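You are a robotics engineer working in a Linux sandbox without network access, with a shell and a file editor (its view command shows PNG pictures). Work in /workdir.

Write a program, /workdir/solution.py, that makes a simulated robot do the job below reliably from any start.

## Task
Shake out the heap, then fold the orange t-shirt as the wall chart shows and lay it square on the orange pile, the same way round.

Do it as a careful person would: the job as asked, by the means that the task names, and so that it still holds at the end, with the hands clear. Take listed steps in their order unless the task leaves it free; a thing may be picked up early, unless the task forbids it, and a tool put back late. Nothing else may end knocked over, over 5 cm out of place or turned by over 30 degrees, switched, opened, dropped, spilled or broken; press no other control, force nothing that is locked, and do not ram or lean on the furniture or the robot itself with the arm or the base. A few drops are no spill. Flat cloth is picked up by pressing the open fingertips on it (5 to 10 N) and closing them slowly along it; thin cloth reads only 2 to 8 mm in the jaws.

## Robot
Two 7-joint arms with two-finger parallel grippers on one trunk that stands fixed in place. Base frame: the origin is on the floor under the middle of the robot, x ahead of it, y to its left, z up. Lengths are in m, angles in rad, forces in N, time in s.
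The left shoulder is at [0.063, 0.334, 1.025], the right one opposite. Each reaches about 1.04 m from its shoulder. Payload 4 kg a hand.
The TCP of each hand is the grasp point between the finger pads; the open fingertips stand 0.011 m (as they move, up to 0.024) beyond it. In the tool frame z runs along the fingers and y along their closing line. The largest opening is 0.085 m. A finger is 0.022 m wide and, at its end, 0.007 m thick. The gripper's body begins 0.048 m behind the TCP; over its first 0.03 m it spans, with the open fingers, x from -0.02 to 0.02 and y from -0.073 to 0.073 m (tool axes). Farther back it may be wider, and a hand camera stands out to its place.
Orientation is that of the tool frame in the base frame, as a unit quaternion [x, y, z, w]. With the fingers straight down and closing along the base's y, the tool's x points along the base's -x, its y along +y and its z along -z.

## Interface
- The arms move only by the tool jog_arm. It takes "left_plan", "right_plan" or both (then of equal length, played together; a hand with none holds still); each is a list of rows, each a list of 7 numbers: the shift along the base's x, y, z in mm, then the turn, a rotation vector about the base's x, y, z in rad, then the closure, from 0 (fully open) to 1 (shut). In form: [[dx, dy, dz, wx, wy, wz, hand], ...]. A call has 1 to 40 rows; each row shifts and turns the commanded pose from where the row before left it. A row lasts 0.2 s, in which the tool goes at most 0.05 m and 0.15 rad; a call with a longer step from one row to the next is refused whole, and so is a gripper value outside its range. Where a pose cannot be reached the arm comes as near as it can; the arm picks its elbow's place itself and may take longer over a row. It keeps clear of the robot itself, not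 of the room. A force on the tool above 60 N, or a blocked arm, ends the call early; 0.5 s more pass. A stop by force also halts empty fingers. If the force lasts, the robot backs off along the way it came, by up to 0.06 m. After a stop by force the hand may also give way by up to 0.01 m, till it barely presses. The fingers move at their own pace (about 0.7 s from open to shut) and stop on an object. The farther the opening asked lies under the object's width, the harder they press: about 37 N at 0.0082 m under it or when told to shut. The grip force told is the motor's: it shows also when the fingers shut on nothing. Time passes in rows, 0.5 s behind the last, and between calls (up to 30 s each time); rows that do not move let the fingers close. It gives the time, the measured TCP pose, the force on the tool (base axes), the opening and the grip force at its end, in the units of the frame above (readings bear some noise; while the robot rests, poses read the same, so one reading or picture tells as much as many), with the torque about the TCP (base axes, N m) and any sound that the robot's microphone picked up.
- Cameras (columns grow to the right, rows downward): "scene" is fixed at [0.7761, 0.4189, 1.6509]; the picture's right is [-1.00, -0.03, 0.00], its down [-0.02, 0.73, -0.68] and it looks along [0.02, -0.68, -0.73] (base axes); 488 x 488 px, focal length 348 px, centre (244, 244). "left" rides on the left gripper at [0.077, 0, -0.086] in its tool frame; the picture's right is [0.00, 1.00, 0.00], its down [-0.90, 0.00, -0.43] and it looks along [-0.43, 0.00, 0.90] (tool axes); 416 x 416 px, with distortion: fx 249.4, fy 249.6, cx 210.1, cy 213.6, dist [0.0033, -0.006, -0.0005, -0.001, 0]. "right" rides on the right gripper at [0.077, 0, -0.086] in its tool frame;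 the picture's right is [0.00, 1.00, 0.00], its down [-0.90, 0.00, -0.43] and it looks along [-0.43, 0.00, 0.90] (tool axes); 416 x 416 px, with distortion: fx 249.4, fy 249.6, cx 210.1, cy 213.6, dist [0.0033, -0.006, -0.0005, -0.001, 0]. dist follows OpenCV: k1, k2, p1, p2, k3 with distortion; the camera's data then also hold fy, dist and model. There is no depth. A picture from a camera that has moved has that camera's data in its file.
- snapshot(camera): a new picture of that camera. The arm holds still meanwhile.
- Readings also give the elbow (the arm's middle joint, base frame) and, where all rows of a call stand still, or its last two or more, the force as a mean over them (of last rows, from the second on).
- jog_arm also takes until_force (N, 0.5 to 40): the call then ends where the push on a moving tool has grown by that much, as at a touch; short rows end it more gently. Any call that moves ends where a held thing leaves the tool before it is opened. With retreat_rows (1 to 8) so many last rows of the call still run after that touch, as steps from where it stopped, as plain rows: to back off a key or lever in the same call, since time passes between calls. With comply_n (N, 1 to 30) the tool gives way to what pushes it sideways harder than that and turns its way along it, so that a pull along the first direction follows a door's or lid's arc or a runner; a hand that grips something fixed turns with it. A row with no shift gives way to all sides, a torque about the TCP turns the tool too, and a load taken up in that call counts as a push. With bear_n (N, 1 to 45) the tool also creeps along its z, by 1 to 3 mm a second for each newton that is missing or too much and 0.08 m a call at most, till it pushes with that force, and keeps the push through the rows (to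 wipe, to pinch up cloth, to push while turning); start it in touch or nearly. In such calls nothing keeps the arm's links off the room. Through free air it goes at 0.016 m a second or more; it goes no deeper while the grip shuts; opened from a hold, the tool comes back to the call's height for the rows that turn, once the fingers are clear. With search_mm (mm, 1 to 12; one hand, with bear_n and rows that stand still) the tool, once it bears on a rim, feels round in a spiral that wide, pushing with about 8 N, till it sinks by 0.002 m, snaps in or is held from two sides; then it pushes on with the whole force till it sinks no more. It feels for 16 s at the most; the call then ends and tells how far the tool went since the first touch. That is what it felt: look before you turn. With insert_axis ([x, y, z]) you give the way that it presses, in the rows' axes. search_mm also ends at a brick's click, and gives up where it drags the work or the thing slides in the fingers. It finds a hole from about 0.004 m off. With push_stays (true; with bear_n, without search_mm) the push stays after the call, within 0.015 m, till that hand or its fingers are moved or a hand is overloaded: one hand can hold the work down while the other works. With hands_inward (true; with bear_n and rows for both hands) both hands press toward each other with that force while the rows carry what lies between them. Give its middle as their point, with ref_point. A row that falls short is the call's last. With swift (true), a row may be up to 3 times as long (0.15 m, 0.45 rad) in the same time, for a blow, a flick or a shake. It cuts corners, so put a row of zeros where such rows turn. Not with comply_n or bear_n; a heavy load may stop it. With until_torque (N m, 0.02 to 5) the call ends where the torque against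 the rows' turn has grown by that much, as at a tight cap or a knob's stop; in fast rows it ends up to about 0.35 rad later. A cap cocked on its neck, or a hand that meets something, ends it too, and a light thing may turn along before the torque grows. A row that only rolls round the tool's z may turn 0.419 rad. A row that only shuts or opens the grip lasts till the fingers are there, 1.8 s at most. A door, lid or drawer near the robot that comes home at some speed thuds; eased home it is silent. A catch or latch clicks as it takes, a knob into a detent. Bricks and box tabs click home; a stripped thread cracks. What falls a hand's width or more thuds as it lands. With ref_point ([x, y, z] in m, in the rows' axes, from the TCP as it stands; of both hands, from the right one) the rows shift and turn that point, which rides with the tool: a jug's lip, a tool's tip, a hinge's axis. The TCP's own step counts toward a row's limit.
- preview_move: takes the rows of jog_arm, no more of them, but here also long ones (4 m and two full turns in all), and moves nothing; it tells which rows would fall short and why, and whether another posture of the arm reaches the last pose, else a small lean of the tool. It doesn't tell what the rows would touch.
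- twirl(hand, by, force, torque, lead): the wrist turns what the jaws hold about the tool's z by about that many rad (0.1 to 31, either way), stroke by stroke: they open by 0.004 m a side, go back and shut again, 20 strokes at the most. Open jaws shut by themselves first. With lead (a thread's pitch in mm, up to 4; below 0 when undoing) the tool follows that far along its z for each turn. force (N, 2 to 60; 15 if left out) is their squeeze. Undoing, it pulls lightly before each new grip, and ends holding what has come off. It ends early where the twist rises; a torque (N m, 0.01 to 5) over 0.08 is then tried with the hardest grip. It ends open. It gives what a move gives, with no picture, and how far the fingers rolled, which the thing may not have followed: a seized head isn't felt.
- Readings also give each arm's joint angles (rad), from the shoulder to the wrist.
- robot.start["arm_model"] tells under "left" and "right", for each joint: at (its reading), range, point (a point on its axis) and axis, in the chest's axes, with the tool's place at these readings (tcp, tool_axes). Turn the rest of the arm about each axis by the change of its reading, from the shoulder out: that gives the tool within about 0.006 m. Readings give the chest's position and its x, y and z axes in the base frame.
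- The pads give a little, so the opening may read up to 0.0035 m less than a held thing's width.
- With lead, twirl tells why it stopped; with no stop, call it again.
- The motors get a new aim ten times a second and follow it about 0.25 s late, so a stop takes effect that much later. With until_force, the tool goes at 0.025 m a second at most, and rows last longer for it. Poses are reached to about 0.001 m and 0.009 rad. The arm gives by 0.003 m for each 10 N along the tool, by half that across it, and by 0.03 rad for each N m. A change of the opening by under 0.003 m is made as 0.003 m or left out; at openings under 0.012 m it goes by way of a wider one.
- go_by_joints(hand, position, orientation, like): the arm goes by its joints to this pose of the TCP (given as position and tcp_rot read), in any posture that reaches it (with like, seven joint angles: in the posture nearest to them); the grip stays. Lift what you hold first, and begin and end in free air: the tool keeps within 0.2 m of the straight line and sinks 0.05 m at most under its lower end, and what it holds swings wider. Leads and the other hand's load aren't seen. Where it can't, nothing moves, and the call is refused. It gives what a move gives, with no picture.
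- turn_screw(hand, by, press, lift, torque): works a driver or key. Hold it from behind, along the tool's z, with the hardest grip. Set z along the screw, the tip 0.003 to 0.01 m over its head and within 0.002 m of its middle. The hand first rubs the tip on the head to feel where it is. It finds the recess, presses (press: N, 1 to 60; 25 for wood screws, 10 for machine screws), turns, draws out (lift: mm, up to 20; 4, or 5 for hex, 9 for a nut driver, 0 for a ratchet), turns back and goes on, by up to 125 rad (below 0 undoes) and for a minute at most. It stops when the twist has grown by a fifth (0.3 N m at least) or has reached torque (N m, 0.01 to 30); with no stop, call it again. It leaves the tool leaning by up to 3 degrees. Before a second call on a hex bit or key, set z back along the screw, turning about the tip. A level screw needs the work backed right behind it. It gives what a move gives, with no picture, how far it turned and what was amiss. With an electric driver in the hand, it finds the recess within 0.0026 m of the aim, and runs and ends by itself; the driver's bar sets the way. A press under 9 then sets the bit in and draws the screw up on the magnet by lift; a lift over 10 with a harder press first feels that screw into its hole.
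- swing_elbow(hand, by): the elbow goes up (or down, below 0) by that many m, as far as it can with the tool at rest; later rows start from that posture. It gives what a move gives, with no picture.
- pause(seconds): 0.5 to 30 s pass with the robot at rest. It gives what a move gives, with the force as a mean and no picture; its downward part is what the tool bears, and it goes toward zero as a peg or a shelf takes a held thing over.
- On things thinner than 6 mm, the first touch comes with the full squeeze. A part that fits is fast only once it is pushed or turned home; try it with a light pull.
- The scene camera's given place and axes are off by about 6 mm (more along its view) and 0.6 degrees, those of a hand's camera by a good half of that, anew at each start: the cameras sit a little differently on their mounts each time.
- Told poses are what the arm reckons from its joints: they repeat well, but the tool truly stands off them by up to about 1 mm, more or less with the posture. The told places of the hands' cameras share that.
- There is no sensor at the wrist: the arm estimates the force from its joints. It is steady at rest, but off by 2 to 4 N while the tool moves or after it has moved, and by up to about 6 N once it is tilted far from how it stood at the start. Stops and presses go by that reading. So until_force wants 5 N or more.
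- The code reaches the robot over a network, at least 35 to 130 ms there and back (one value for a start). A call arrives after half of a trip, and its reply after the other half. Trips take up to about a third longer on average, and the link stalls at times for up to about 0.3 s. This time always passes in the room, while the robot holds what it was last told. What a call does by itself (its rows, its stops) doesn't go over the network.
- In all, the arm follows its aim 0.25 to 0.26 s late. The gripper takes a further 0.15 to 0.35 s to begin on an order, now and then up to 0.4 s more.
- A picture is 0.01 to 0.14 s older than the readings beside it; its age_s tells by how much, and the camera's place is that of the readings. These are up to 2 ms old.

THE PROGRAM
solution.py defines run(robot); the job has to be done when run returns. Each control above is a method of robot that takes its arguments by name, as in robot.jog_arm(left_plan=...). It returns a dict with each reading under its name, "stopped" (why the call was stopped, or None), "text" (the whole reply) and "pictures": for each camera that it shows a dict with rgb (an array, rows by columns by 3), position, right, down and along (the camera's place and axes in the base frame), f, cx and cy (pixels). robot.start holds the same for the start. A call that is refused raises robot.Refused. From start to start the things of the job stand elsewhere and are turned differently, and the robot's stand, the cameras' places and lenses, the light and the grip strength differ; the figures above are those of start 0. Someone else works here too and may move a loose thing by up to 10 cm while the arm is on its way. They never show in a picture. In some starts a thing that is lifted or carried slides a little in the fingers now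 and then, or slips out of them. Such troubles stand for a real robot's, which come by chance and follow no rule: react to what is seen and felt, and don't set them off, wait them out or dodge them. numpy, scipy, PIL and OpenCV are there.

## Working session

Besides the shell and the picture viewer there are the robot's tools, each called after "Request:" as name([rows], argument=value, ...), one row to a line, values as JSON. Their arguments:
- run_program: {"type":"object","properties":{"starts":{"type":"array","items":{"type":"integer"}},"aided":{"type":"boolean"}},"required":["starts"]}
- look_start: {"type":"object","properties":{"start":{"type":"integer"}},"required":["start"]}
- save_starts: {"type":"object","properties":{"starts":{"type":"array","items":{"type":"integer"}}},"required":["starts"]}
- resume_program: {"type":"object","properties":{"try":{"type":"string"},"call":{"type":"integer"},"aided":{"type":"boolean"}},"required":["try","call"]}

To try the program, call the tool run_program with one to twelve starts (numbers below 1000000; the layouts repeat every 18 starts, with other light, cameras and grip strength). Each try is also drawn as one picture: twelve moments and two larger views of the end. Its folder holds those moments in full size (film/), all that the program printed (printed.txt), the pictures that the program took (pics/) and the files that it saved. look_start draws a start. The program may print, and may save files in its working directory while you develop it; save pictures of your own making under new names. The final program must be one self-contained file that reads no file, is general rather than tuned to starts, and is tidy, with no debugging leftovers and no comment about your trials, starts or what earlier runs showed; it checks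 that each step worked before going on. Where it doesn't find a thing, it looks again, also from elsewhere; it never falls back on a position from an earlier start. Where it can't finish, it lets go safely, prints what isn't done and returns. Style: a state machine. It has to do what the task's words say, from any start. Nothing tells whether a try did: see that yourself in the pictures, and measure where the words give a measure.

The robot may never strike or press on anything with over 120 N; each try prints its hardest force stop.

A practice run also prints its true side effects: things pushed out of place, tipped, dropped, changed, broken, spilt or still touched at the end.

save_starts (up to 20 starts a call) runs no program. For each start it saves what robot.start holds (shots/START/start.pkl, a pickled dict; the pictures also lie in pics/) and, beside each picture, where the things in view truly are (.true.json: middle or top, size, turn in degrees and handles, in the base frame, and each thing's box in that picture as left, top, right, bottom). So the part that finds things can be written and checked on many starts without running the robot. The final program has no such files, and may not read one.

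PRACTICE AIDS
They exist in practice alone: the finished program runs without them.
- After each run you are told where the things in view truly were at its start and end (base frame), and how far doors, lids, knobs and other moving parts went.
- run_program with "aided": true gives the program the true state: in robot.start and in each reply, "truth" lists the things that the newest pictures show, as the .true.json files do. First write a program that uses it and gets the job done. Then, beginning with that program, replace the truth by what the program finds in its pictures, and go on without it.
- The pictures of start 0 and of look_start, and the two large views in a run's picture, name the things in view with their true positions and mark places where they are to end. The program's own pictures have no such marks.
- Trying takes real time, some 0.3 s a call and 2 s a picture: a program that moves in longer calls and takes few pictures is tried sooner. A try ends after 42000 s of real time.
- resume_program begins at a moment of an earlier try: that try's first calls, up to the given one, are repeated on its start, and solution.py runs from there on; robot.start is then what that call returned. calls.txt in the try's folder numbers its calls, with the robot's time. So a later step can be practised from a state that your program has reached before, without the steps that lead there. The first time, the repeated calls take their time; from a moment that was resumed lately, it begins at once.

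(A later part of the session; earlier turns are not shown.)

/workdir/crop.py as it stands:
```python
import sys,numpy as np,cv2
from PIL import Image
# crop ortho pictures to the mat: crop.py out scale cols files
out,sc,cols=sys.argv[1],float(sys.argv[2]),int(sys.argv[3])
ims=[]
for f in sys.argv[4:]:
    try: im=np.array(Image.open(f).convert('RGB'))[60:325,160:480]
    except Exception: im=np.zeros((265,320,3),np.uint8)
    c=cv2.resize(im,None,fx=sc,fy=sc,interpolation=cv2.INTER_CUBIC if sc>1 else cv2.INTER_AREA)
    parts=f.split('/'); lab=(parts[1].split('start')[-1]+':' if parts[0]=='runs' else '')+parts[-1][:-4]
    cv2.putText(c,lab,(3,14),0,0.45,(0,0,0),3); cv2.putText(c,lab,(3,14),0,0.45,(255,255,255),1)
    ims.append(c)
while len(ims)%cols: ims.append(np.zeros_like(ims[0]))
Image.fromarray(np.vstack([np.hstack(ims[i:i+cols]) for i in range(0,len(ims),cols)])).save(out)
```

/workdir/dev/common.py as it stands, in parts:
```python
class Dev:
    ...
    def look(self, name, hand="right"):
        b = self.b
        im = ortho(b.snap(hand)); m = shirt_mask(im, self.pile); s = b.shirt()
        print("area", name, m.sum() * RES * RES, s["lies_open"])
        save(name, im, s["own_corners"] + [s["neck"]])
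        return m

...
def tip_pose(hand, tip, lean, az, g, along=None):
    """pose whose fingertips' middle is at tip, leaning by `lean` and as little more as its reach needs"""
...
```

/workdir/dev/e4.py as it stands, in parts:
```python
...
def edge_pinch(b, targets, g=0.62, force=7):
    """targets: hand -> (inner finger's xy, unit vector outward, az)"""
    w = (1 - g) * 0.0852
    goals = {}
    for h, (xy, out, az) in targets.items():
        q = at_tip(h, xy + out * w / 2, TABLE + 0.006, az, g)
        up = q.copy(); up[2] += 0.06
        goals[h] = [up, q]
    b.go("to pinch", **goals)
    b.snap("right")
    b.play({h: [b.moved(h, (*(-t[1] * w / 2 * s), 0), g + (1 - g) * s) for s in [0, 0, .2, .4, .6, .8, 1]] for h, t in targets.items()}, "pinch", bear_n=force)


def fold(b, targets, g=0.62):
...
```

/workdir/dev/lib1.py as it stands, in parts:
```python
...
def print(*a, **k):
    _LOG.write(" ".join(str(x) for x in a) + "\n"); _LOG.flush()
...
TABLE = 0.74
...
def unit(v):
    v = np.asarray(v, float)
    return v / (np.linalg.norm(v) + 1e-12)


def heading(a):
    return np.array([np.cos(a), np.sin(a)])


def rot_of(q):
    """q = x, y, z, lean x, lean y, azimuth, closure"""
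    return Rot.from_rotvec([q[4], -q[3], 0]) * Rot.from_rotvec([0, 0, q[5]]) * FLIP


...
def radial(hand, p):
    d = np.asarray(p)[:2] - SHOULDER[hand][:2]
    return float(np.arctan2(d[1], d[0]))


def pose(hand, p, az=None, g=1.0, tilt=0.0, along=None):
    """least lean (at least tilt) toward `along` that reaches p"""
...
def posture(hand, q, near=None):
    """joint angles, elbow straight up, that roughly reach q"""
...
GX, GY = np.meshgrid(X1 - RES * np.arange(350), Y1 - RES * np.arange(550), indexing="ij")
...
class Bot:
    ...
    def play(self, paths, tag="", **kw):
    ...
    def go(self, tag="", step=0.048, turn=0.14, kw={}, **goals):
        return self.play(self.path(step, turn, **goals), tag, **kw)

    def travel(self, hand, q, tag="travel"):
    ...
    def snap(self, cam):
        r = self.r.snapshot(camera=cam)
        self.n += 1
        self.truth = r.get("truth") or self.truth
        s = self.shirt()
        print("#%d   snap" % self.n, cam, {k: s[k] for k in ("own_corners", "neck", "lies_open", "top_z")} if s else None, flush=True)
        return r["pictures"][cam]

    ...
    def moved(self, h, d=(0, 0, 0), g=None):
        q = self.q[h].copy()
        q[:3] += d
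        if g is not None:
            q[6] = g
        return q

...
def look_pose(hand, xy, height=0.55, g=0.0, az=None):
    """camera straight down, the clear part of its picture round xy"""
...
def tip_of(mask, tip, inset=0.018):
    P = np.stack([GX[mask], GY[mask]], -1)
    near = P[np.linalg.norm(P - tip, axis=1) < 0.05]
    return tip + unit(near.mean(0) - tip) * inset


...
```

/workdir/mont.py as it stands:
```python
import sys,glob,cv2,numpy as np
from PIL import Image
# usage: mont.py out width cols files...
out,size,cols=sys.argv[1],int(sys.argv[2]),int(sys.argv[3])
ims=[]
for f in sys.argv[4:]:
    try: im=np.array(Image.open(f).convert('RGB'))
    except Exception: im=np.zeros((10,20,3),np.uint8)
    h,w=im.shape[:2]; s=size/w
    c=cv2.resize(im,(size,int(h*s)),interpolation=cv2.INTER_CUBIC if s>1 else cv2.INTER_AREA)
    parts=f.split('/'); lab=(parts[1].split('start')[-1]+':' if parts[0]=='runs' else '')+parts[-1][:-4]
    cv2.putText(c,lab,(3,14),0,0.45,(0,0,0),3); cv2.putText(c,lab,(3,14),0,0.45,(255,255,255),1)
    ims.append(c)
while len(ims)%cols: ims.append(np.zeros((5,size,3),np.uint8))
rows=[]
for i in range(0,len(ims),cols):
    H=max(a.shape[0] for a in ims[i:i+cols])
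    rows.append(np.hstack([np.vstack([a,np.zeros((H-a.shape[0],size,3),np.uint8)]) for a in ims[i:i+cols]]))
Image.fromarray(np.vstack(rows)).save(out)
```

View /tmp/c.png

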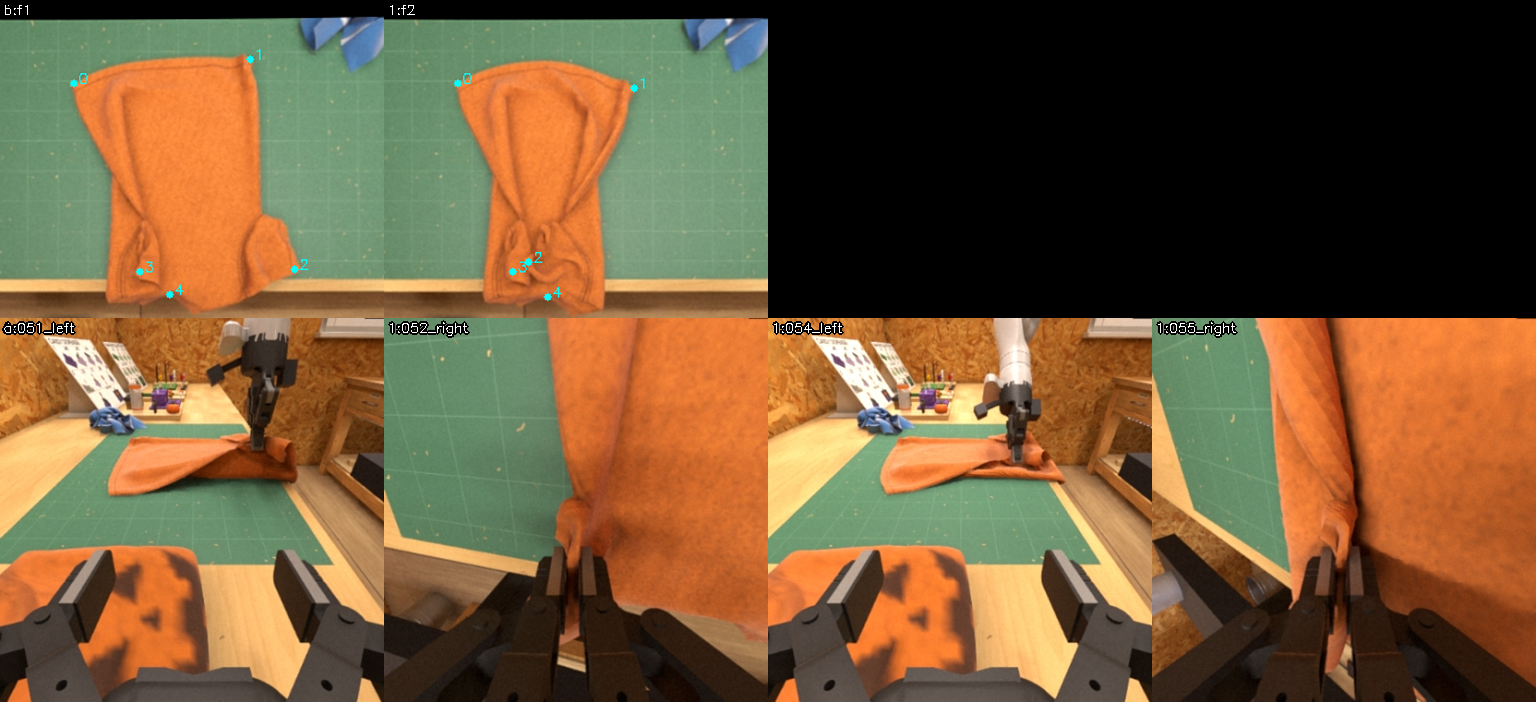

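```bash
cd /workdir
cat >> dev/common.py <<'EOF'


def wrap(a):
    return (a + np.pi) % (2 * np.pi) - np.pi


def grab(b, grips, w=0.047, force=7, z=TABLE, travel=True):
    """grips: hand -> (xy, az, least lean along az)"""
    g = 1 - w / 0.0852
    goals = {}
    for h, (xy, az, tilt) in grips.items():
        q = tip_pose(h, [*xy, z + 0.012], heading(az) * tilt, az, g, az)
        t = np.linalg.norm(q[3:5])
        q[:2] += heading(az) * 0.011 * np.cos(t) * min(1, t / 0.3) * 0.5
        q[2] += 0.011 * np.sin(t) - 0.003
        up = q.copy(); up[2] += 0.08
        if travel:
            b.travel(h, up)
        goals[h] = [up, q]
    b.go("to pinch", **goals)
    b.play({h: [b.moved(h, g=v) for v in [g, g] + list(np.linspace(g, 1, 6)[1:])] for h in grips}, "pinch", bear_n=force, insert_axis=[0, 0, -1])


def carry(b, tag, ways, step=0.03):
    """ways: hand -> list of (tip xyz, lean, az)"""
    b.go(tag, step=step, **{h: [tip_pose(h, p, lean, az, 1.0) for p, lean, az in W] for h, W in ways.items()})


def arc(p, d, r, lean0, lean1, az0, az1, rise=0.02, z_end=0.018, h0=None):
    out = []
    for s, h in ((0.2, rise + 0.5 * r), (0.45, rise + r), (0.6, rise + r), (0.85, rise + 0.55 * r), (1, z_end)):
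        if h0 is not None and s < 0.5:
            h = max(h, h0)
        out.append(([*(p + d * s), TABLE + h], np.asarray(lean0) * (1 - s) + np.asarray(lean1) * s, az0 + (az1 - az0) * s))
    return out


def let_go(b, dirs, g=0.6, wipe=0.035, drop=0.0):
    goals = {}
    for h, d in dirs.items():
        d = np.array([*d, 0])
        goals[h] = [b.moved(h, g=0.85), b.moved(h, g=g), b.moved(h, g=g), b.moved(h, d * wipe * 0.5 + [0, 0, -drop], g=g), b.moved(h, d * wipe + [0, 0, -drop], g=g), b.moved(h, d * (wipe + 0.01) + [0, 0, 0.1], g=0.0)]
    b.go("let go", **goals)
EOF
cat > dev/e7.py <<'EOF'

def run(robot):
    D = Dev(robot); b = D.b
    D.LOOK = look_pose("right", (0.60, -0.36), 0.48)
    D.park = pose("left", [0.5, 0.05, 0.97], -0.6, 0.0, 0.3)
    def measure(name):
        b.travel("left", D.park); b.travel("right", D.LOOK)
        m = D.look(name)
        P = np.stack([GX[m], GY[m]], -1)
        def ext(x0, x1):
            k = (P[:, 0] > x0) & (P[:, 0] < x1)
            return P[k, 1].max(), P[k, 1].min()
        print("edges", [np.round(ext(x - 0.01, x + 0.01), 3).tolist() for x in (0.76, 0.68, 0.6, 0.52, 0.46, 0.41)])
        return ext, P
    ext, P = measure("f0")
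    yc = np.mean(ext(0.58, 0.72))
    xh = np.percentile(P[abs(P[:, 1] - yc - 0.1) < 0.03, 0], 99.5)
    Y = np.array([0, 1.0])
    A = np.array([xh - 0.016, ext(xh - 0.04, xh - 0.01)[0] - 0.016])
    B = np.array([xh - 0.31, ext(xh - 0.315, xh - 0.305)[0] - 0.014])
    grab(b, {"left": (A, radial("left", A), 0), "right": (B, 0.0, 0)})
    shift = -0.29 - yc
    ways = {}
    for h, p, lean1 in (("left", A, (0, 0)), ("right", B, (0, 0.6))):
        r = p[1] - yc - 0.092
        az = b.q[h][5]
        lift = 0.06
        top = p + Y * (shift - 0.03)
        land = p + Y * (shift - 2 * r - 0.005)
        ways[h] = [([*p, TABLE + 0.03], (0, 0), az), ([*top, TABLE + lift], (0, 0), az)] + arc(p + Y * shift, land - p - Y * shift, r, (0, 0), lean1, az, az, h0=lift)[1:]
    carry(b, "drag", {h: W[:2] for h, W in ways.items()})
    b.snap("scene")
    carry(b, "fold", {h: W[2:] for h, W in ways.items()})
    b.snap("scene")
    let_go(b, {"left": -Y, "right": -Y})
    ext, P = measure("f1")
    yl = np.mean([ext(x - 0.01, x + 0.01)[0] for x in (0.74, 0.66, 0.58, 0.5, 0.44)])
    yf = yl - 0.184
    xh = np.percentile(P[abs(P[:, 1] - yf + 0.03) < 0.03, 0], 99.5)
    A = np.array([xh - 0.016, ext(xh - 0.04, xh - 0.01)[1] + 0.016])
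    B = np.array([xh - 0.31, ext(xh - 0.315, xh - 0.305)[1] + 0.014])
    grab(b, {"right": (A, 0.6, 0), "left": (B, radial("left", B), 0.7)})
    ways = {}
    for h, p, lean0, lean1 in (("right", A, (0, 0), (0, -0.6)), ("left", B, heading(radial("left", B)) * 0.7, heading(radial("left", B)) * 1.0)):
        r = yf - p[1]
        az = b.q[h][5]
        ways[h] = [([*p, TABLE + 0.02], lean0, az)] + arc(p, Y * (2 * r + 0.005), r, lean0, lean1, az, az, z_end=0.018 if h == "right" else 0.03)
    carry(b, "fold", ways)
    b.snap("scene")
    let_go(b, {"left": Y, "right": Y})
    ext, P = measure("f2")
EOF
cat dev/lib1.py dev/common.py dev/e7.py > solution.py
```

```text
(no output)
```

Request:
resume_program(try="007_start1", call=28, aided=true)

```text
start 1: the program ran to its end; ended at 159 s after 25 calls; force stops 0; side effects: none; picture: runs/011_start1/film.png
truly, at the start (base frame, m): orange t-shirt middle [0.521, -0.337, 0.775], its own corners (two of the hem, then the upper outer ends) [[0.528, -0.293, 0.741], [0.548, -0.343, 0.742], [0.531, -0.453, 0.741], [0.463, -0.297, 0.741]], the middle of its top edge [0.52, -0.367, 0.796], 18% lying open; pumpkin lid middle [0.686, -0.865, 0.777], turned -90.0 degrees; folded orange t-shirt middle [0.701, 0.025, 0.771], turned -87.0 degrees
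truly, at the end (base frame, m): orange t-shirt middle [0.567, -0.299, 0.75], its own corners (two of the hem, then the upper outer ends) [[0.789, -0.283, 0.758], [0.766, -0.371, 0.749], [0.474, -0.246, 0.784], [0.442, -0.305, 0.754]], the middle of its top edge [0.388, -0.323, 0.719], 41% lying open; folded orange t-shirt middle [0.701, 0.025, 0.771], turned -87.0 degrees; folded orange t-shirt middle [0.712, 0.031, 0.75], turned -89.0 degrees
```

```bash
cd /workdir; R=runs/011_start1; grep -A2 -E "pinch$|edges|!" $R/log.txt | grep -v travel | cut -c1-130 | head -70; python crop.py /tmp/b.png 1.2 4 $R/f1.png $R/f2.png; python mont.py /tmp/a.png 512 3 $R/pics/*scene.png; python mont.py /tmp/c.png 1536 1 /tmp/b.png /tmp/a.png
```

```text
edges [[-0.238, -0.54], [-0.236, -0.548], [-0.236, -0.55], [-0.222, -0.584], [-0.204, -0.608], [-0.2, -0.586]]
       l [0.7546, -0.2459, 0.853] err [-0.  0. -0.] F [0.7, 0.1, 2.8] w 0.0499 q [ 0.7  1.3  0.   0.4 -0.   0.8  0. ]
--
#6 [  11.9 real  102.2 sim] to pinch
       l [0.7551, -0.2464, 0.7738] err [ 0.    -0.     0.001] F [0.4, -0.1, 2.0] w 0.0473 q [ 0.7  1.4  0.   0.5 -0.   0.6  0. ]
       r [0.4679, -0.2224, 0.7709] err [-0. -0. -0.] F [0.6, 0.3, -2.8] w 0.0468 q [ 0.2  0.7 -0.   1.9  0.   0.5 -0.3]
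#7 [ 106.9 real  110.6 sim] pinch
       l [0.7549, -0.2478, 0.7678] err [-0.    -0.002 -0.005] F [-0.3, -0.6, 7.2] w 0.0032 q [ 0.7  1.4  0.   0.5 -0.   0.6  0. ]
       r [0.4694, -0.2222, 0.768] err [ 0.001 -0.    -0.003] F [-0.7, -0.4, 7.0] w 0.0048 q [ 0.2  0.7 -0.   1.9  0.   0.5 -0.3]
--
      ! left hand out of reach, approached as far as the arm can: row 8 (row 8: joint 4 at its end (1 is at the shoulder); short b
       l [0.7489, -0.2826, 0.8615] err [-0.001  0.005 -0.016] F [0.6, -0.9, 2.0] w 0.0852 q [ 0.7  1.4  0.2  0.  -0.1  1.  -0. ]
       r [0.4662, -0.3414, 0.8741] err [-0.002 -0.    -0.004] F [0.0, 1.8, -1.4] w 0.0852 q [-0.7  0.7 -0.4  1.8 -0.4  1.   0.6]
--
edges [[-0.208, -0.438], [-0.208, -0.446], [-0.214, -0.448], [-0.224, -0.508], [-0.23, -0.544], [-0.236, -0.492]]
       r [0.7617, -0.4261, 0.8508] err [-0. -0. -0.] F [-1.0, 0.5, -1.0] w 0.0848 q [-0.1  1.2 -0.   0.4  0.   1.5  0.7]
--
#18 [ 193.5 real  138.0 sim] to pinch
       r [0.7616, -0.4262, 0.7714] err [-0. -0.  0.] F [-1.0, 0.6, 0.0] w 0.0473 q [-0.1  1.3 -0.   0.5  0.   1.3  0.7]
       l [0.4624, -0.519, 0.7728] err [-0.    -0.001  0.001] F [1.1, 0.6, 3.3] w 0.0473 q [ 1.1  1.4 -0.   0.5  0.   0.4 -0. ]
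#19 [ 235.1 real  142.8 sim] pinch
       r [0.7631, -0.4244, 0.7658] err [ 0.001  0.002 -0.005] F [-2.9, 2.9, 6.9] w 0.004 q [-0.1  1.3 -0.   0.5  0.   1.3  0.7]
       l [0.4633, -0.5187, 0.7661] err [ 0.001 -0.    -0.006] F [1.3, 0.3, 6.7] w 0.0032 q [ 1.1  1.4 -0.   0.5  0.   0.3 -0. ]
--
edges [[-0.22, -0.364], [-0.22, -0.368], [-0.224, -0.368], [-0.23, -0.368], [-0.216, -0.368], [-0.234, -0.364]]
```

View /tmp/c.png

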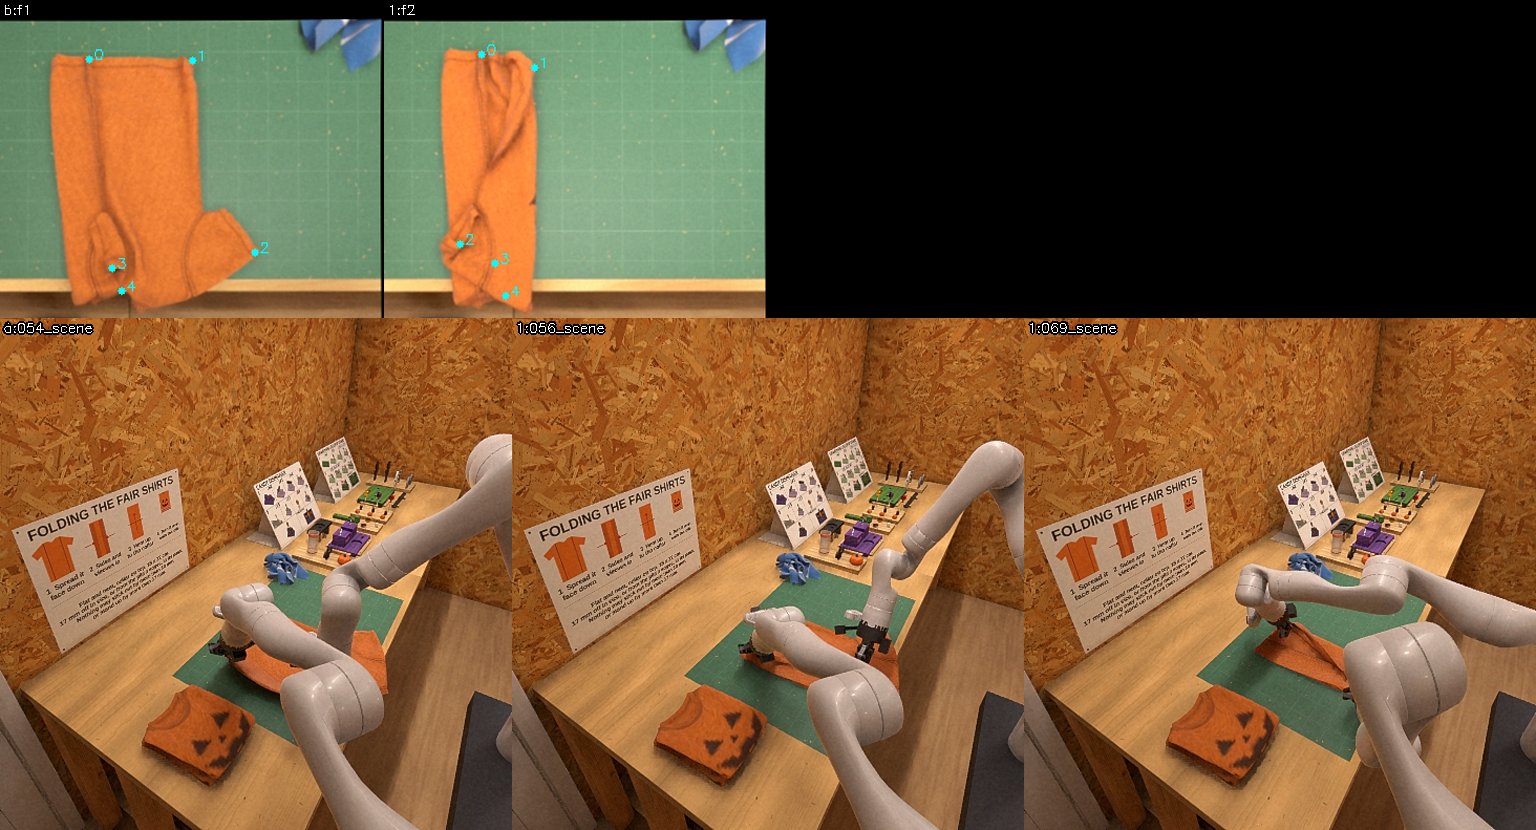

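```bash
cd /workdir; python - <<'EOF'
s=open('dev/common.py').read()
i=s.index('def grab(b')
s=s[:i]+'''def grab(b, grips, force=7, z=TABLE, travel=True):
    """grips: hand -> dict(at=xy where the jaws shut, az, lean, w=opening, out=vector toward the finger that sweeps)"""
    goals, rows = {}, {}
    for h, G in grips.items():
        w = G.get("w", 0.047); g = 1 - w / 0.0852
        out = np.asarray(G.get("out", (0, 0)), float)
        az = G["az"]
        q = tip_pose(h, [*(G["at"] + out * w / 2), z + 0.009], heading(az) * G.get("lean", 0) - out * 0.08, az, g, az)
        t = abs(q[3:5] @ heading(az))
        q[:2] += heading(az) * 0.011 * np.cos(t) * min(1, t / 0.3) * 0.5
        q[2] += 0.011 * np.sin(t)
        up = q.copy(); up[2] += 0.08
        if travel:
            b.travel(h, up)
        goals[h] = [up, q]
        rows[h] = [((*(-out * w / 2 * s), 0), g + (1 - g) * s) for s in [0, 0, .2, .4, .6, .8, 1]]
    b.go("to pinch", **goals)
    b.play({h: [b.moved(h, d, g) for d, g in R] for h, R in rows.items()}, "pinch", bear_n=force, insert_axis=[0, 0, -1])


def carry(b, tag, ways, step=0.03):
    """ways: hand -> list of (tip xyz, lean, az)"""
    b.go(tag, step=step, **{h: [tip_pose(h, p, lean, az, 1.0) for p, lean, az in W] for h, W in ways.items()})


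def arc(p, d, r, lean0, lean1, az0, az1, z_end=0.016, n=8, flat=0.7):
    out = []
    for k in range(1, n + 1):
        s = k / n
        out.append(([*(p + d * (1 - np.cos(s * np.pi)) / 2), TABLE + 0.008 + (z_end - 0.008) * s + flat * r * np.sin(s * np.pi)], np.asarray(lean0) * (1 - s) + np.asarray(lean1) * s, az0 + (az1 - az0) * s))
    return out


def let_go(b, dirs, g=0.6, wipe=0.035, drop=0.0):
    goals = {}
    for h, d in dirs.items():
        d = np.array([*d, 0])
        back = -rot_of(b.q[h]).apply([0, 0, 1])
        goals[h] = [b.moved(h, g=0.85), b.moved(h, g=g), b.moved(h, g=g), b.moved(h, d * wipe * 0.5 + [0, 0, -drop], g=g), b.moved(h, d * wipe + [0, 0, -drop], g=g), b.moved(h, d * wipe + back * 0.05 + [0, 0, 0.06], g=g)]
    b.go("let go", **goals)


def measure(D, name):
    b = D.b
    b.travel("left", D.park); b.travel("right", D.LOOK)
    m = D.look(name)
    P = np.stack([GX[m], GY[m]], -1)
    def ext(x0, x1):
        k = (P[:, 0] > x0) & (P[:, 0] < x1)
        return (P[k, 1].max(), P[k, 1].min()) if k.any() else (0, 0)
    print("edges", [np.round(ext(x - 0.01, x + 0.01), 3).tolist() for x in (0.76, 0.68, 0.6, 0.52, 0.46, 0.41)], "x", P[:, 0].max())
    return ext, P
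'''
open('dev/common.py','w').write(s)
EOF
cat > dev/e7.py <<'EOF'

def run(robot):
    D = Dev(robot); b = D.b
    D.LOOK = look_pose("right", (0.60, -0.36), 0.48)
    D.park = pose("left", [0.5, 0.05, 0.97], -0.6, 0.0, 0.3)
    ext, P = measure(D, "f0")
    yc = np.mean(ext(0.58, 0.72))
    xh = np.percentile(P[abs(P[:, 1] - yc - 0.1) < 0.03, 0], 99.5)
    Y = np.array([0, 1.0])
    A = np.array([xh - 0.016, ext(xh - 0.04, xh - 0.01)[0] - 0.016])
    B = np.array([xh - 0.31, ext(xh - 0.315, xh - 0.305)[0] - 0.024])
    grab(b, {"left": dict(at=A, az=radial("left", A)), "right": dict(at=B, az=0.0, out=Y, w=0.04)})
    shift = -0.29 - yc
    ways = {}
    for h, p, lean1 in (("left", A, (0, 0)), ("right", B, (0, 0.7))):
        r = p[1] - yc - 0.092
        az = b.q[h][5]
        lift = 0.04
        top = p + Y * (shift - 0.015)
        W = arc(p + Y * shift, -Y * (2 * r), r, (0, 0), lean1, az, az)
        ways[h] = [([*p, TABLE + 0.025], (0, 0), az), ([*top, TABLE + lift], (0, 0), az)] + W[2:]
    carry(b, "drag", {h: W[:2] for h, W in ways.items()})
    carry(b, "fold", {h: W[2:] for h, W in ways.items()})
    let_go(b, {"left": -Y, "right": -Y})
    ext, P = measure(D, "f1")
    yl = np.mean([ext(x - 0.01, x + 0.01)[0] for x in (0.74, 0.66, 0.58, 0.5, 0.44)])
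    yf = yl - 0.184
    xh = np.percentile(P[abs(P[:, 1] - yf + 0.03) < 0.03, 0], 99.5)
    A = np.array([xh - 0.022, ext(xh - 0.035, xh - 0.01)[1] + 0.022])
    B = np.array([xh - 0.31, ext(xh - 0.315, xh - 0.305)[1] + 0.014])
    grab(b, {"right": dict(at=A, az=0.0, out=-Y, w=0.038), "left": dict(at=B, az=radial("left", B), lean=0.7)})
    ways = {}
    for h, p, lean0, lean1, e in (("right", A, (0, 0), (0, -0.7), 0.006), ("left", B, heading(radial("left", B)) * 0.7, heading(radial("left", B)) * 1.0, 0)):
        r = yf - p[1]
        az = b.q[h][5]
        ways[h] = arc(p, Y * (2 * r + e), r, lean0, lean1, az, az, z_end=0.016 if h == "right" else 0.028)
    carry(b, "fold", ways)
    let_go(b, {"left": Y, "right": Y})
    ext, P = measure(D, "f2")
EOF
cat dev/lib1.py dev/common.py dev/e7.py > solution.py
```

```text
(no output)
```

Request:
resume_program(try="007_start1", call=28, aided=true)

```text
start 1: the program ran to its end; ended at 148 s after 22 calls; force stops 0; side effects: none; picture: runs/012_start1/film.png
truly, at the start (base frame, m): orange t-shirt middle [0.521, -0.337, 0.775], its own corners (two of the hem, then the upper outer ends) [[0.528, -0.293, 0.741], [0.548, -0.343, 0.742], [0.531, -0.453, 0.741], [0.463, -0.297, 0.741]], the middle of its top edge [0.52, -0.367, 0.796], 18% lying open; pumpkin lid middle [0.686, -0.865, 0.777], turned -90.0 degrees; folded orange t-shirt middle [0.701, 0.025, 0.771], turned -87.0 degrees
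truly, at the end (base frame, m): orange t-shirt middle [0.567, -0.302, 0.75], its own corners (two of the hem, then the upper outer ends) [[0.777, -0.242, 0.751], [0.789, -0.316, 0.765], [0.466, -0.262, 0.783], [0.432, -0.29, 0.751]], the middle of its top edge [0.396, -0.367, 0.737], 45% lying open; folded orange t-shirt middle [0.701, 0.025, 0.771], turned -87.0 degrees; folded orange t-shirt middle [0.712, 0.031, 0.75], turned -89.0 degrees
```

```bash
cd /workdir; R=runs/012_start1; grep -A2 -E "] pinch$|!" $R/log.txt | grep -v travel | cut -c1-110; grep edges $R/log.txt; python crop.py /tmp/b.png 1.6 2 $R/f1.png $R/f2.png; tail -2 $R/calls.txt
```

```text
#7 [  29.3 real  104.0 sim] pinch
       l [0.7549, -0.2463, 0.7677] err [-0.    -0.    -0.005] F [0.4, 0.2, 3.3] w 0.0019 q [ 0.7  1.4 -0.   0.
       r [0.4689, -0.2292, 0.7678] err [ 0.001  0.001 -0.004] F [-0.8, 3.0, 5.7] w 0.0032 q [ 0.3  0.7  0.   1
--
#17 [ 120.1 real  130.7 sim] pinch
       r [0.7691, -0.4299, 0.7658] err [ 0.001 -0.002 -0.007] F [-2.5, -1.8, 6.1] w 0.0032 q [-0.2  1.3  0.   
       l [0.4734, -0.5347, 0.7674] err [-0.    -0.    -0.003] F [-0.3, 0.0, 3.8] w 0.0024 q [ 1.1  1.5 -0.   0
edges [[-0.238, -0.54], [-0.236, -0.548], [-0.236, -0.55], [-0.222, -0.584], [-0.204, -0.608], [-0.2, -0.586]] x 0.786
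edges [[-0.196, -0.448], [-0.2, -0.456], [-0.212, -0.464], [-0.228, -0.542], [-0.24, -0.546], [-0.246, -0.482]] x 0.794
edges [[-0.192, -0.362], [-0.198, -0.372], [-0.21, -0.38], [-0.228, -0.382], [-0.23, -0.382], [-0.246, -0.382]] x 0.802
49 147.7 s go_by_joints
50 147.9 s snapshot
```

View /tmp/b.png

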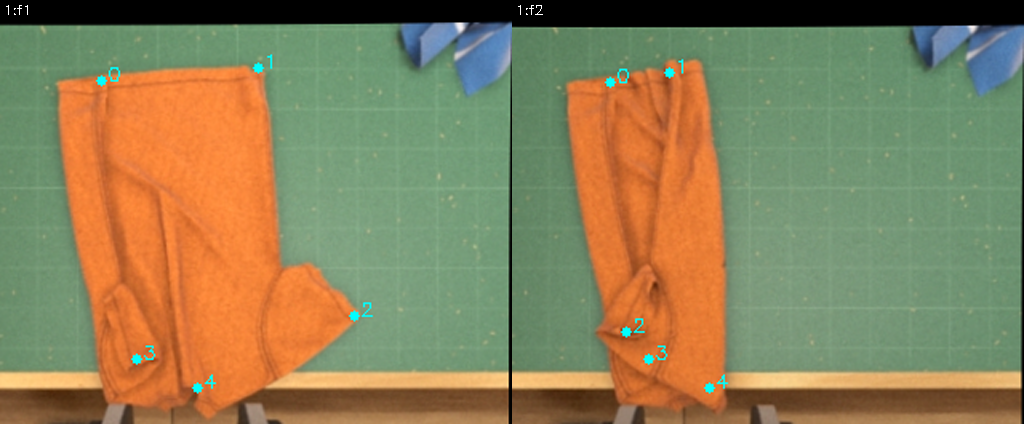

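```bash
cd /workdir; python - <<'EOF'
s=open('dev/common.py').read()
i=s.index('def let_go(b'); j=s.index('def measure(D')
s=s[:i]+'''def let_go(b, dirs, w=0.018, wipe=0.012):
    goals = {}
    g = 1 - w / 0.0852
    for h, d in dirs.items():
        d = np.array([*d, 0])
        R = rot_of(b.q[h])
        up = np.array([0, 0, abs(R.apply([0, 1, 0])[2]) * w / 2])
        back = -R.apply([0, 0, 1])
        goals[h] = [b.moved(h, g=g), b.moved(h, up * 0.5, g=g), b.moved(h, up, g=g), b.moved(h, up, g=g), b.moved(h, up + d * wipe + [0, 0, 0.015], g=g), b.moved(h, d * wipe + back * 0.04 + [0, 0, 0.07], g=g)]
    b.go("let go", **goals)


'''+s[j:]
s=s.replace('flat=0.7):','flat=0.85):')
s=s.replace('''    b.travel("left", D.park); b.travel("right", D.LOOK)
    m = D.look(name)''','''    b.travel("left", D.park); b.travel("right", D.LOOK)
    if b.q["right"][6] > 0.1:
        b.go("open", right=[b.moved("right", g=0.0)])
    m = D.look(name)''')
open('dev/common.py','w').write(s)
s=open('dev/e7.py').read()
s=s.replace('''    carry(b, "fold", {h: W[2:] for h, W in ways.items()})
''','''    b.snap("right")
    carry(b, "fold", {h: W[2:] for h, W in ways.items()})
    b.snap("right"); b.snap("left")
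''').replace('''    carry(b, "fold", ways)
''','''    carry(b, "fold", ways)
    b.snap("right"); b.snap("left")
''')
open('dev/e7.py','w').write(s)
EOF
cat dev/lib1.py dev/common.py dev/e7.py > solution.py
```

```text
(no output)
```

Request:
resume_program(try="007_start1", call=28, aided=true)

```text
start 1: the program ran to its end; ended at 154 s after 29 calls; force stops 0; side effects: none; picture: runs/013_start1/film.png
truly, at the start (base frame, m): orange t-shirt middle [0.521, -0.337, 0.775], its own corners (two of the hem, then the upper outer ends) [[0.528, -0.293, 0.741], [0.548, -0.343, 0.742], [0.531, -0.453, 0.741], [0.463, -0.297, 0.741]], the middle of its top edge [0.52, -0.367, 0.796], 18% lying open; pumpkin lid middle [0.686, -0.865, 0.777], turned -90.0 degrees; folded orange t-shirt middle [0.701, 0.025, 0.771], turned -87.0 degrees
truly, at the end (base frame, m): orange t-shirt middle [0.567, -0.281, 0.749], its own corners (two of the hem, then the upper outer ends) [[0.774, -0.238, 0.755], [0.789, -0.32, 0.767], [0.471, -0.217, 0.77], [0.436, -0.256, 0.754]], the middle of its top edge [0.39, -0.33, 0.72], 47% lying open; folded orange t-shirt middle [0.701, 0.025, 0.771], turned -87.0 degrees; folded orange t-shirt middle [0.712, 0.031, 0.75], turned -89.0 degrees
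```

```bash
cd /workdir; R=runs/013_start1; grep -A2 -E "] pinch$|!" $R/log.txt | grep -v travel | cut -c1-110; grep -E "edges|snap" $R/log.txt | cut -c1-170; python crop.py /tmp/b.png 1.2 4 $R/f1.png $R/f2.png;  python mont.py /tmp/a.png 307 5 $(ls $R/pics/*.png | sed -n '3,5p;7,8p'); python mont.py /tmp/c.png 1536 1 /tmp/b.png /tmp/a.png; tail -1 $R/calls.txt
```

```text
#7 [  38.2 real  104.7 sim] pinch
       l [0.7549, -0.2465, 0.768] err [-0.    -0.    -0.005] F [0.9, -0.3, 2.5] w 0.0019 q [ 0.7  1.4 -0.   0.
       r [0.4701, -0.2289, 0.7677] err [ 0.002  0.001 -0.004] F [-2.5, 2.3, 7.4] w 0.004 q [ 0.3  0.7  0.   1.
--
#21 [ 143.8 real  134.1 sim] pinch
       r [0.7672, -0.4334, 0.7659] err [ 0.001 -0.002 -0.007] F [-0.8, -2.1, 4.9] w 0.0032 q [-0.2  1.3  0.   
       l [0.4713, -0.5383, 0.7674] err [-0.    -0.    -0.003] F [-0.5, -0.3, 5.1] w 0.0024 q [ 1.1  1.5 -0.   
#3   snap right {'own_corners': [[0.78, -0.244, 0.742], [0.781, -0.538, 0.753], [0.431, -0.61, 0.745], [0.431, -0.232, 0.745]], 'neck': [0.386, -0.401, 0.716], 'lies_open
edges [[-0.238, -0.54], [-0.236, -0.548], [-0.236, -0.55], [-0.222, -0.584], [-0.204, -0.608], [-0.2, -0.586]] x 0.786
#9   snap right {'own_corners': [[0.769, -0.157, 0.772], [0.79, -0.448, 0.747], [0.476, -0.565, 0.748], [0.431, -0.146, 0.762]], 'neck': [0.383, -0.328, 0.726], 'lies_ope
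#11   snap right {'own_corners': [[0.767, -0.24, 0.755], [0.79, -0.448, 0.747], [0.476, -0.565, 0.748], [0.434, -0.252, 0.757]], 'neck': [0.385, -0.33, 0.723], 'lies_open
#12   snap left {'own_corners': [[0.767, -0.24, 0.755], [0.79, -0.448, 0.747], [0.476, -0.565, 0.748], [0.434, -0.252, 0.757]], 'neck': [0.385, -0.33, 0.723], 'lies_open'
#17   snap right {'own_corners': [[0.773, -0.237, 0.755], [0.79, -0.448, 0.747], [0.476, -0.565, 0.748], [0.436, -0.255, 0.758]], 'neck': [0.385, -0.33, 0.722], 'lies_ope
edges [[-0.194, -0.452], [-0.196, -0.462], [-0.198, -0.468], [-0.206, -0.536], [-0.208, -0.56], [-0.208, -0.492]] x 0.792
#23   snap right {'own_corners': [[0.774, -0.238, 0.755], [0.784, -0.321, 0.768], [0.478, -0.221, 0.76], [0.436, -0.255, 0.754]], 'neck': [0.39, -0.33, 0.72], 'lies_open'
#24   snap left {'own_corners': [[0.774, -0.238, 0.755], [0.784, -0.321, 0.768], [0.478, -0.222, 0.76], [0.436, -0.255, 0.754]], 'neck': [0.39, -0.33, 0.72], 'lies_open':
#29   snap right {'own_corners': [[0.774, -0.238, 0.755], [0.789, -0.32, 0.767], [0.471, -0.217, 0.77], [0.436, -0.256, 0.754]], 'neck': [0.39, -0.33, 0.72], 'lies_open':
edges [[-0.194, -0.372], [-0.196, -0.366], [-0.198, -0.364], [-0.204, -0.362], [-0.186, -0.358], [-0.208, -0.354]] x 0.798
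57 154.1 s snapshot
```

View /tmp/c.png

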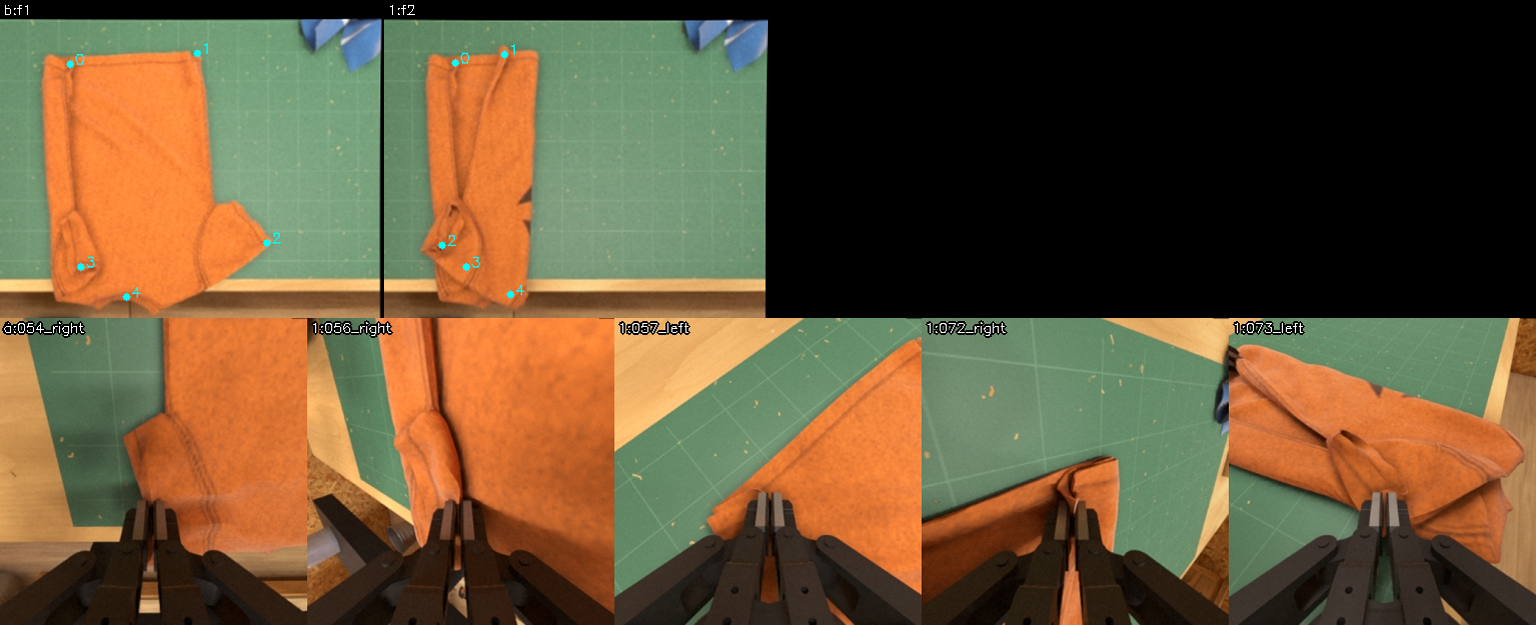

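```bash
cd /workdir
cat > dev/e8.py <<'EOF'

def run(robot):
    D = Dev(robot); b = D.b
    D.LOOK = look_pose("right", (0.60, -0.39), 0.48)
    D.park = pose("left", [0.5, 0.05, 0.97], -0.6, 0.0, 0.3)
    ext, P = measure(D, "f0")
    yc = np.mean(ext(0.58, 0.72))
    xh = np.percentile(P[abs(P[:, 1] - yc - 0.1) < 0.03, 0], 99.5)
    Y = np.array([0, 1.0])
    A = np.array([xh - 0.016, ext(xh - 0.04, xh - 0.01)[0] - 0.016])
    B = np.array([xh - 0.315, ext(xh - 0.32, xh - 0.31)[0] - 0.022])
    grab(b, {"left": dict(at=A, az=radial("left", A)), "right": dict(at=B, az=0.0, out=Y, w=0.038)})
    ways = {}
    for h, p, lean1, e in (("left", A, (0, 0), 0.012), ("right", B, (0, 0.7), 0.004)):
        r = p[1] - yc - 0.092
        az = b.q[h][5]
        ways[h] = arc(p, -Y * (2 * r + e), r, (0, 0), lean1, az, az)
    carry(b, "fold", ways)
    let_go(b, {"left": -Y, "right": -Y})
    ext, P = measure(D, "f1")
    yf = yc - 0.092
    B = np.array([xh - 0.315, ext(xh - 0.32, xh - 0.31)[1] + 0.022])
    grab(b, {"right": dict(at=B, az=0.0, out=-Y, w=0.038)})
    r = yf - B[1]
    W = arc(B, Y * (2 * r + 0.004), r, (0, 0), (0, -0.7), 0, 0, z_end=0.02, flat=0.75)
    carry(b, "fold", {"right": W[:4]})
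    b.snap("right")
    carry(b, "fold", {"right": W[4:]})
    b.snap("right")
    let_go(b, {"right": Y})
    ext, P = measure(D, "f2")
EOF
cat dev/lib1.py dev/common.py dev/e8.py > solution.py
```

```text
(no output)
```

Request:
resume_program(try="007_start1", call=28, aided=true)

```text
start 1: the program ran to its end; ended at 140 s after 25 calls; force stops 0; side effects: none; picture: runs/014_start1/film.png
truly, at the start (base frame, m): orange t-shirt middle [0.521, -0.337, 0.775], its own corners (two of the hem, then the upper outer ends) [[0.528, -0.293, 0.741], [0.548, -0.343, 0.742], [0.531, -0.453, 0.741], [0.463, -0.297, 0.741]], the middle of its top edge [0.52, -0.367, 0.796], 18% lying open; pumpkin lid middle [0.686, -0.865, 0.777], turned -90.0 degrees; folded orange t-shirt middle [0.701, 0.025, 0.771], turned -87.0 degrees
truly, at the end (base frame, m): orange t-shirt middle [0.559, -0.395, 0.747], its own corners (two of the hem, then the upper outer ends) [[0.782, -0.353, 0.75], [0.746, -0.541, 0.752], [0.445, -0.358, 0.775], [0.434, -0.358, 0.753]], the middle of its top edge [0.386, -0.399, 0.717], 58% lying open; folded orange t-shirt middle [0.701, 0.025, 0.771], turned -87.0 degrees; folded orange t-shirt middle [0.712, 0.031, 0.75], turned -89.0 degrees
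```

```bash
cd /workdir; R=runs/014_start1; grep -A2 -E "] pinch$|!" $R/log.txt | grep -v travel | cut -c1-110; grep -E "edges" $R/log.txt | cut -c1-170; python crop.py /tmp/b.png 1.2 2 $R/f1.png $R/f2.png;  python mont.py /tmp/a.png 384 2 $(ls $R/pics/*.png | sed -n '4,5p'); python mont.py /tmp/c.png 768 2 /tmp/b.png /tmp/a.png; tail -1 $R/calls.txt
```

```text
#7 [  29.1 real  104.2 sim] pinch
       l [0.7549, -0.2464, 0.7674] err [-0.    -0.    -0.006] F [0.1, 0.4, 4.1] w 0.0024 q [ 0.7  1.4 -0.   0.
       r [0.4639, -0.225, 0.7675] err [ 0.001  0.001 -0.005] F [-0.4, 1.4, 7.0] w 0.0032 q [ 0.3  0.7  0.   1.
--
#16 [  91.8 real  126.4 sim] pinch
       r [0.4638, -0.5877, 0.7658] err [ 0.001 -0.002 -0.006] F [0.1, -0.4, 4.4] w 0.004 q [-0.6  0.8 -0.   1.
#17 [ 107.1 real  128.6 sim] fold
edges [[-0.238, -0.538], [-0.234, -0.548], [-0.236, -0.55], [-0.222, -0.584], [-0.202, -0.608], [-0.198, -0.586]] x 0.786
edges [[-0.3, -0.538], [-0.296, -0.546], [-0.296, -0.548], [-0.3, -0.584], [-0.3, -0.608], [-0.298, -0.586]] x 0.79
edges [[-0.3, -0.528], [-0.296, -0.524], [-0.296, -0.492], [-0.3, -0.482], [-0.298, -0.484], [-0.296, -0.486]] x 0.788
53 140.2 s snapshot
```

View /tmp/c.png

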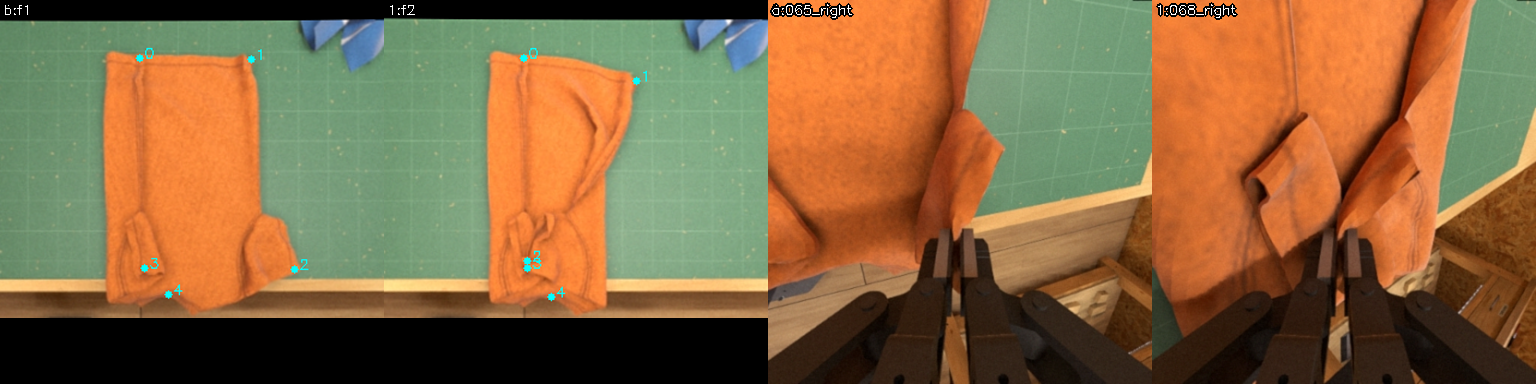

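```bash
cd /workdir; cat > dev/e9.py <<'EOF'

def run(robot):
    D = Dev(robot); b = D.b
    D.LOOK = look_pose("right", (0.60, -0.39), 0.48)
    D.park = pose("left", [0.5, 0.05, 0.97], -0.6, 0.0, 0.3)
    m = D.look("f2")
    P = np.stack([GX[m], GY[m]], -1)
    Y = np.array([0, 1.0])
    tip = P[np.argmax(P @ unit([0.5, -1]))]
    A = tip_of(m, tip, 0.022)
    d = unit(tip - A)
    az = np.arctan2(d[1], d[0]) + np.pi / 2
    print(tip, A, az)
    grab(b, {"right": dict(at=A, az=az)})
    land = np.array([0.786 - 0.016, -0.484 + 0.062 - 0.016 + 0.012])
    W = arc(A, land - A, 0.055, (0, 0), (0, -0.5), az, 0.6)
    carry(b, "fold", {"right": W})
    b.snap("right")
    let_go(b, {"right": Y})
    ext, P = measure(D, "f3")
EOF
cat dev/lib1.py dev/common.py dev/e9.py > solution.py
```

```text
(no output)
```

Request:
resume_program(try="014_start1", call=53, aided=true)

```text
start 1: the program ran to its end; ended at 163 s after 11 calls; force stops 0; side effects: none; picture: runs/015_start1/film.png
truly, at the start (base frame, m): orange t-shirt middle [0.521, -0.337, 0.775], its own corners (two of the hem, then the upper outer ends) [[0.528, -0.293, 0.741], [0.548, -0.343, 0.742], [0.531, -0.453, 0.741], [0.463, -0.297, 0.741]], the middle of its top edge [0.52, -0.367, 0.796], 18% lying open; pumpkin lid middle [0.686, -0.865, 0.777], turned -90.0 degrees; folded orange t-shirt middle [0.701, 0.025, 0.771], turned -87.0 degrees
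truly, at the end (base frame, m): orange t-shirt middle [0.572, -0.392, 0.748], its own corners (two of the hem, then the upper outer ends) [[0.787, -0.348, 0.75], [0.778, -0.462, 0.742], [0.461, -0.364, 0.774], [0.442, -0.367, 0.753]], the middle of its top edge [0.387, -0.413, 0.73], 52% lying open; folded orange t-shirt middle [0.701, 0.025, 0.771], turned -87.0 degrees; folded orange t-shirt middle [0.712, 0.031, 0.75], turned -89.0 degrees
```

```bash
cd /workdir; R=runs/015_start1; grep -A1 -E "] pinch$|!" $R/log.txt | grep -v travel | cut -c1-110; grep -E "edges" $R/log.txt | cut -c1-170; ls $R/pics;  python mont.py /tmp/c.png 500 2 $(ls $R/pics/*.png | tail -2); tail -1 $R/calls.txt
```

```text
#4 [  31.1 real  150.5 sim] pinch
       r [0.738, -0.5153, 0.7661] err [ 0.002  0.001 -0.005] F [-1.0, 2.1, 6.9] w 0.0036 q [-0.3  1.2  0.   0.
edges [[-0.296, -0.476], [-0.292, -0.46], [-0.294, -0.474], [-0.3, -0.486], [-0.304, -0.494], [-0.306, -0.502]] x 0.804
075_right.json
075_right.png
076_right.json
076_right.png
082_right.json
082_right.png
088_right.json
088_right.png
64 163.1 s snapshot
```

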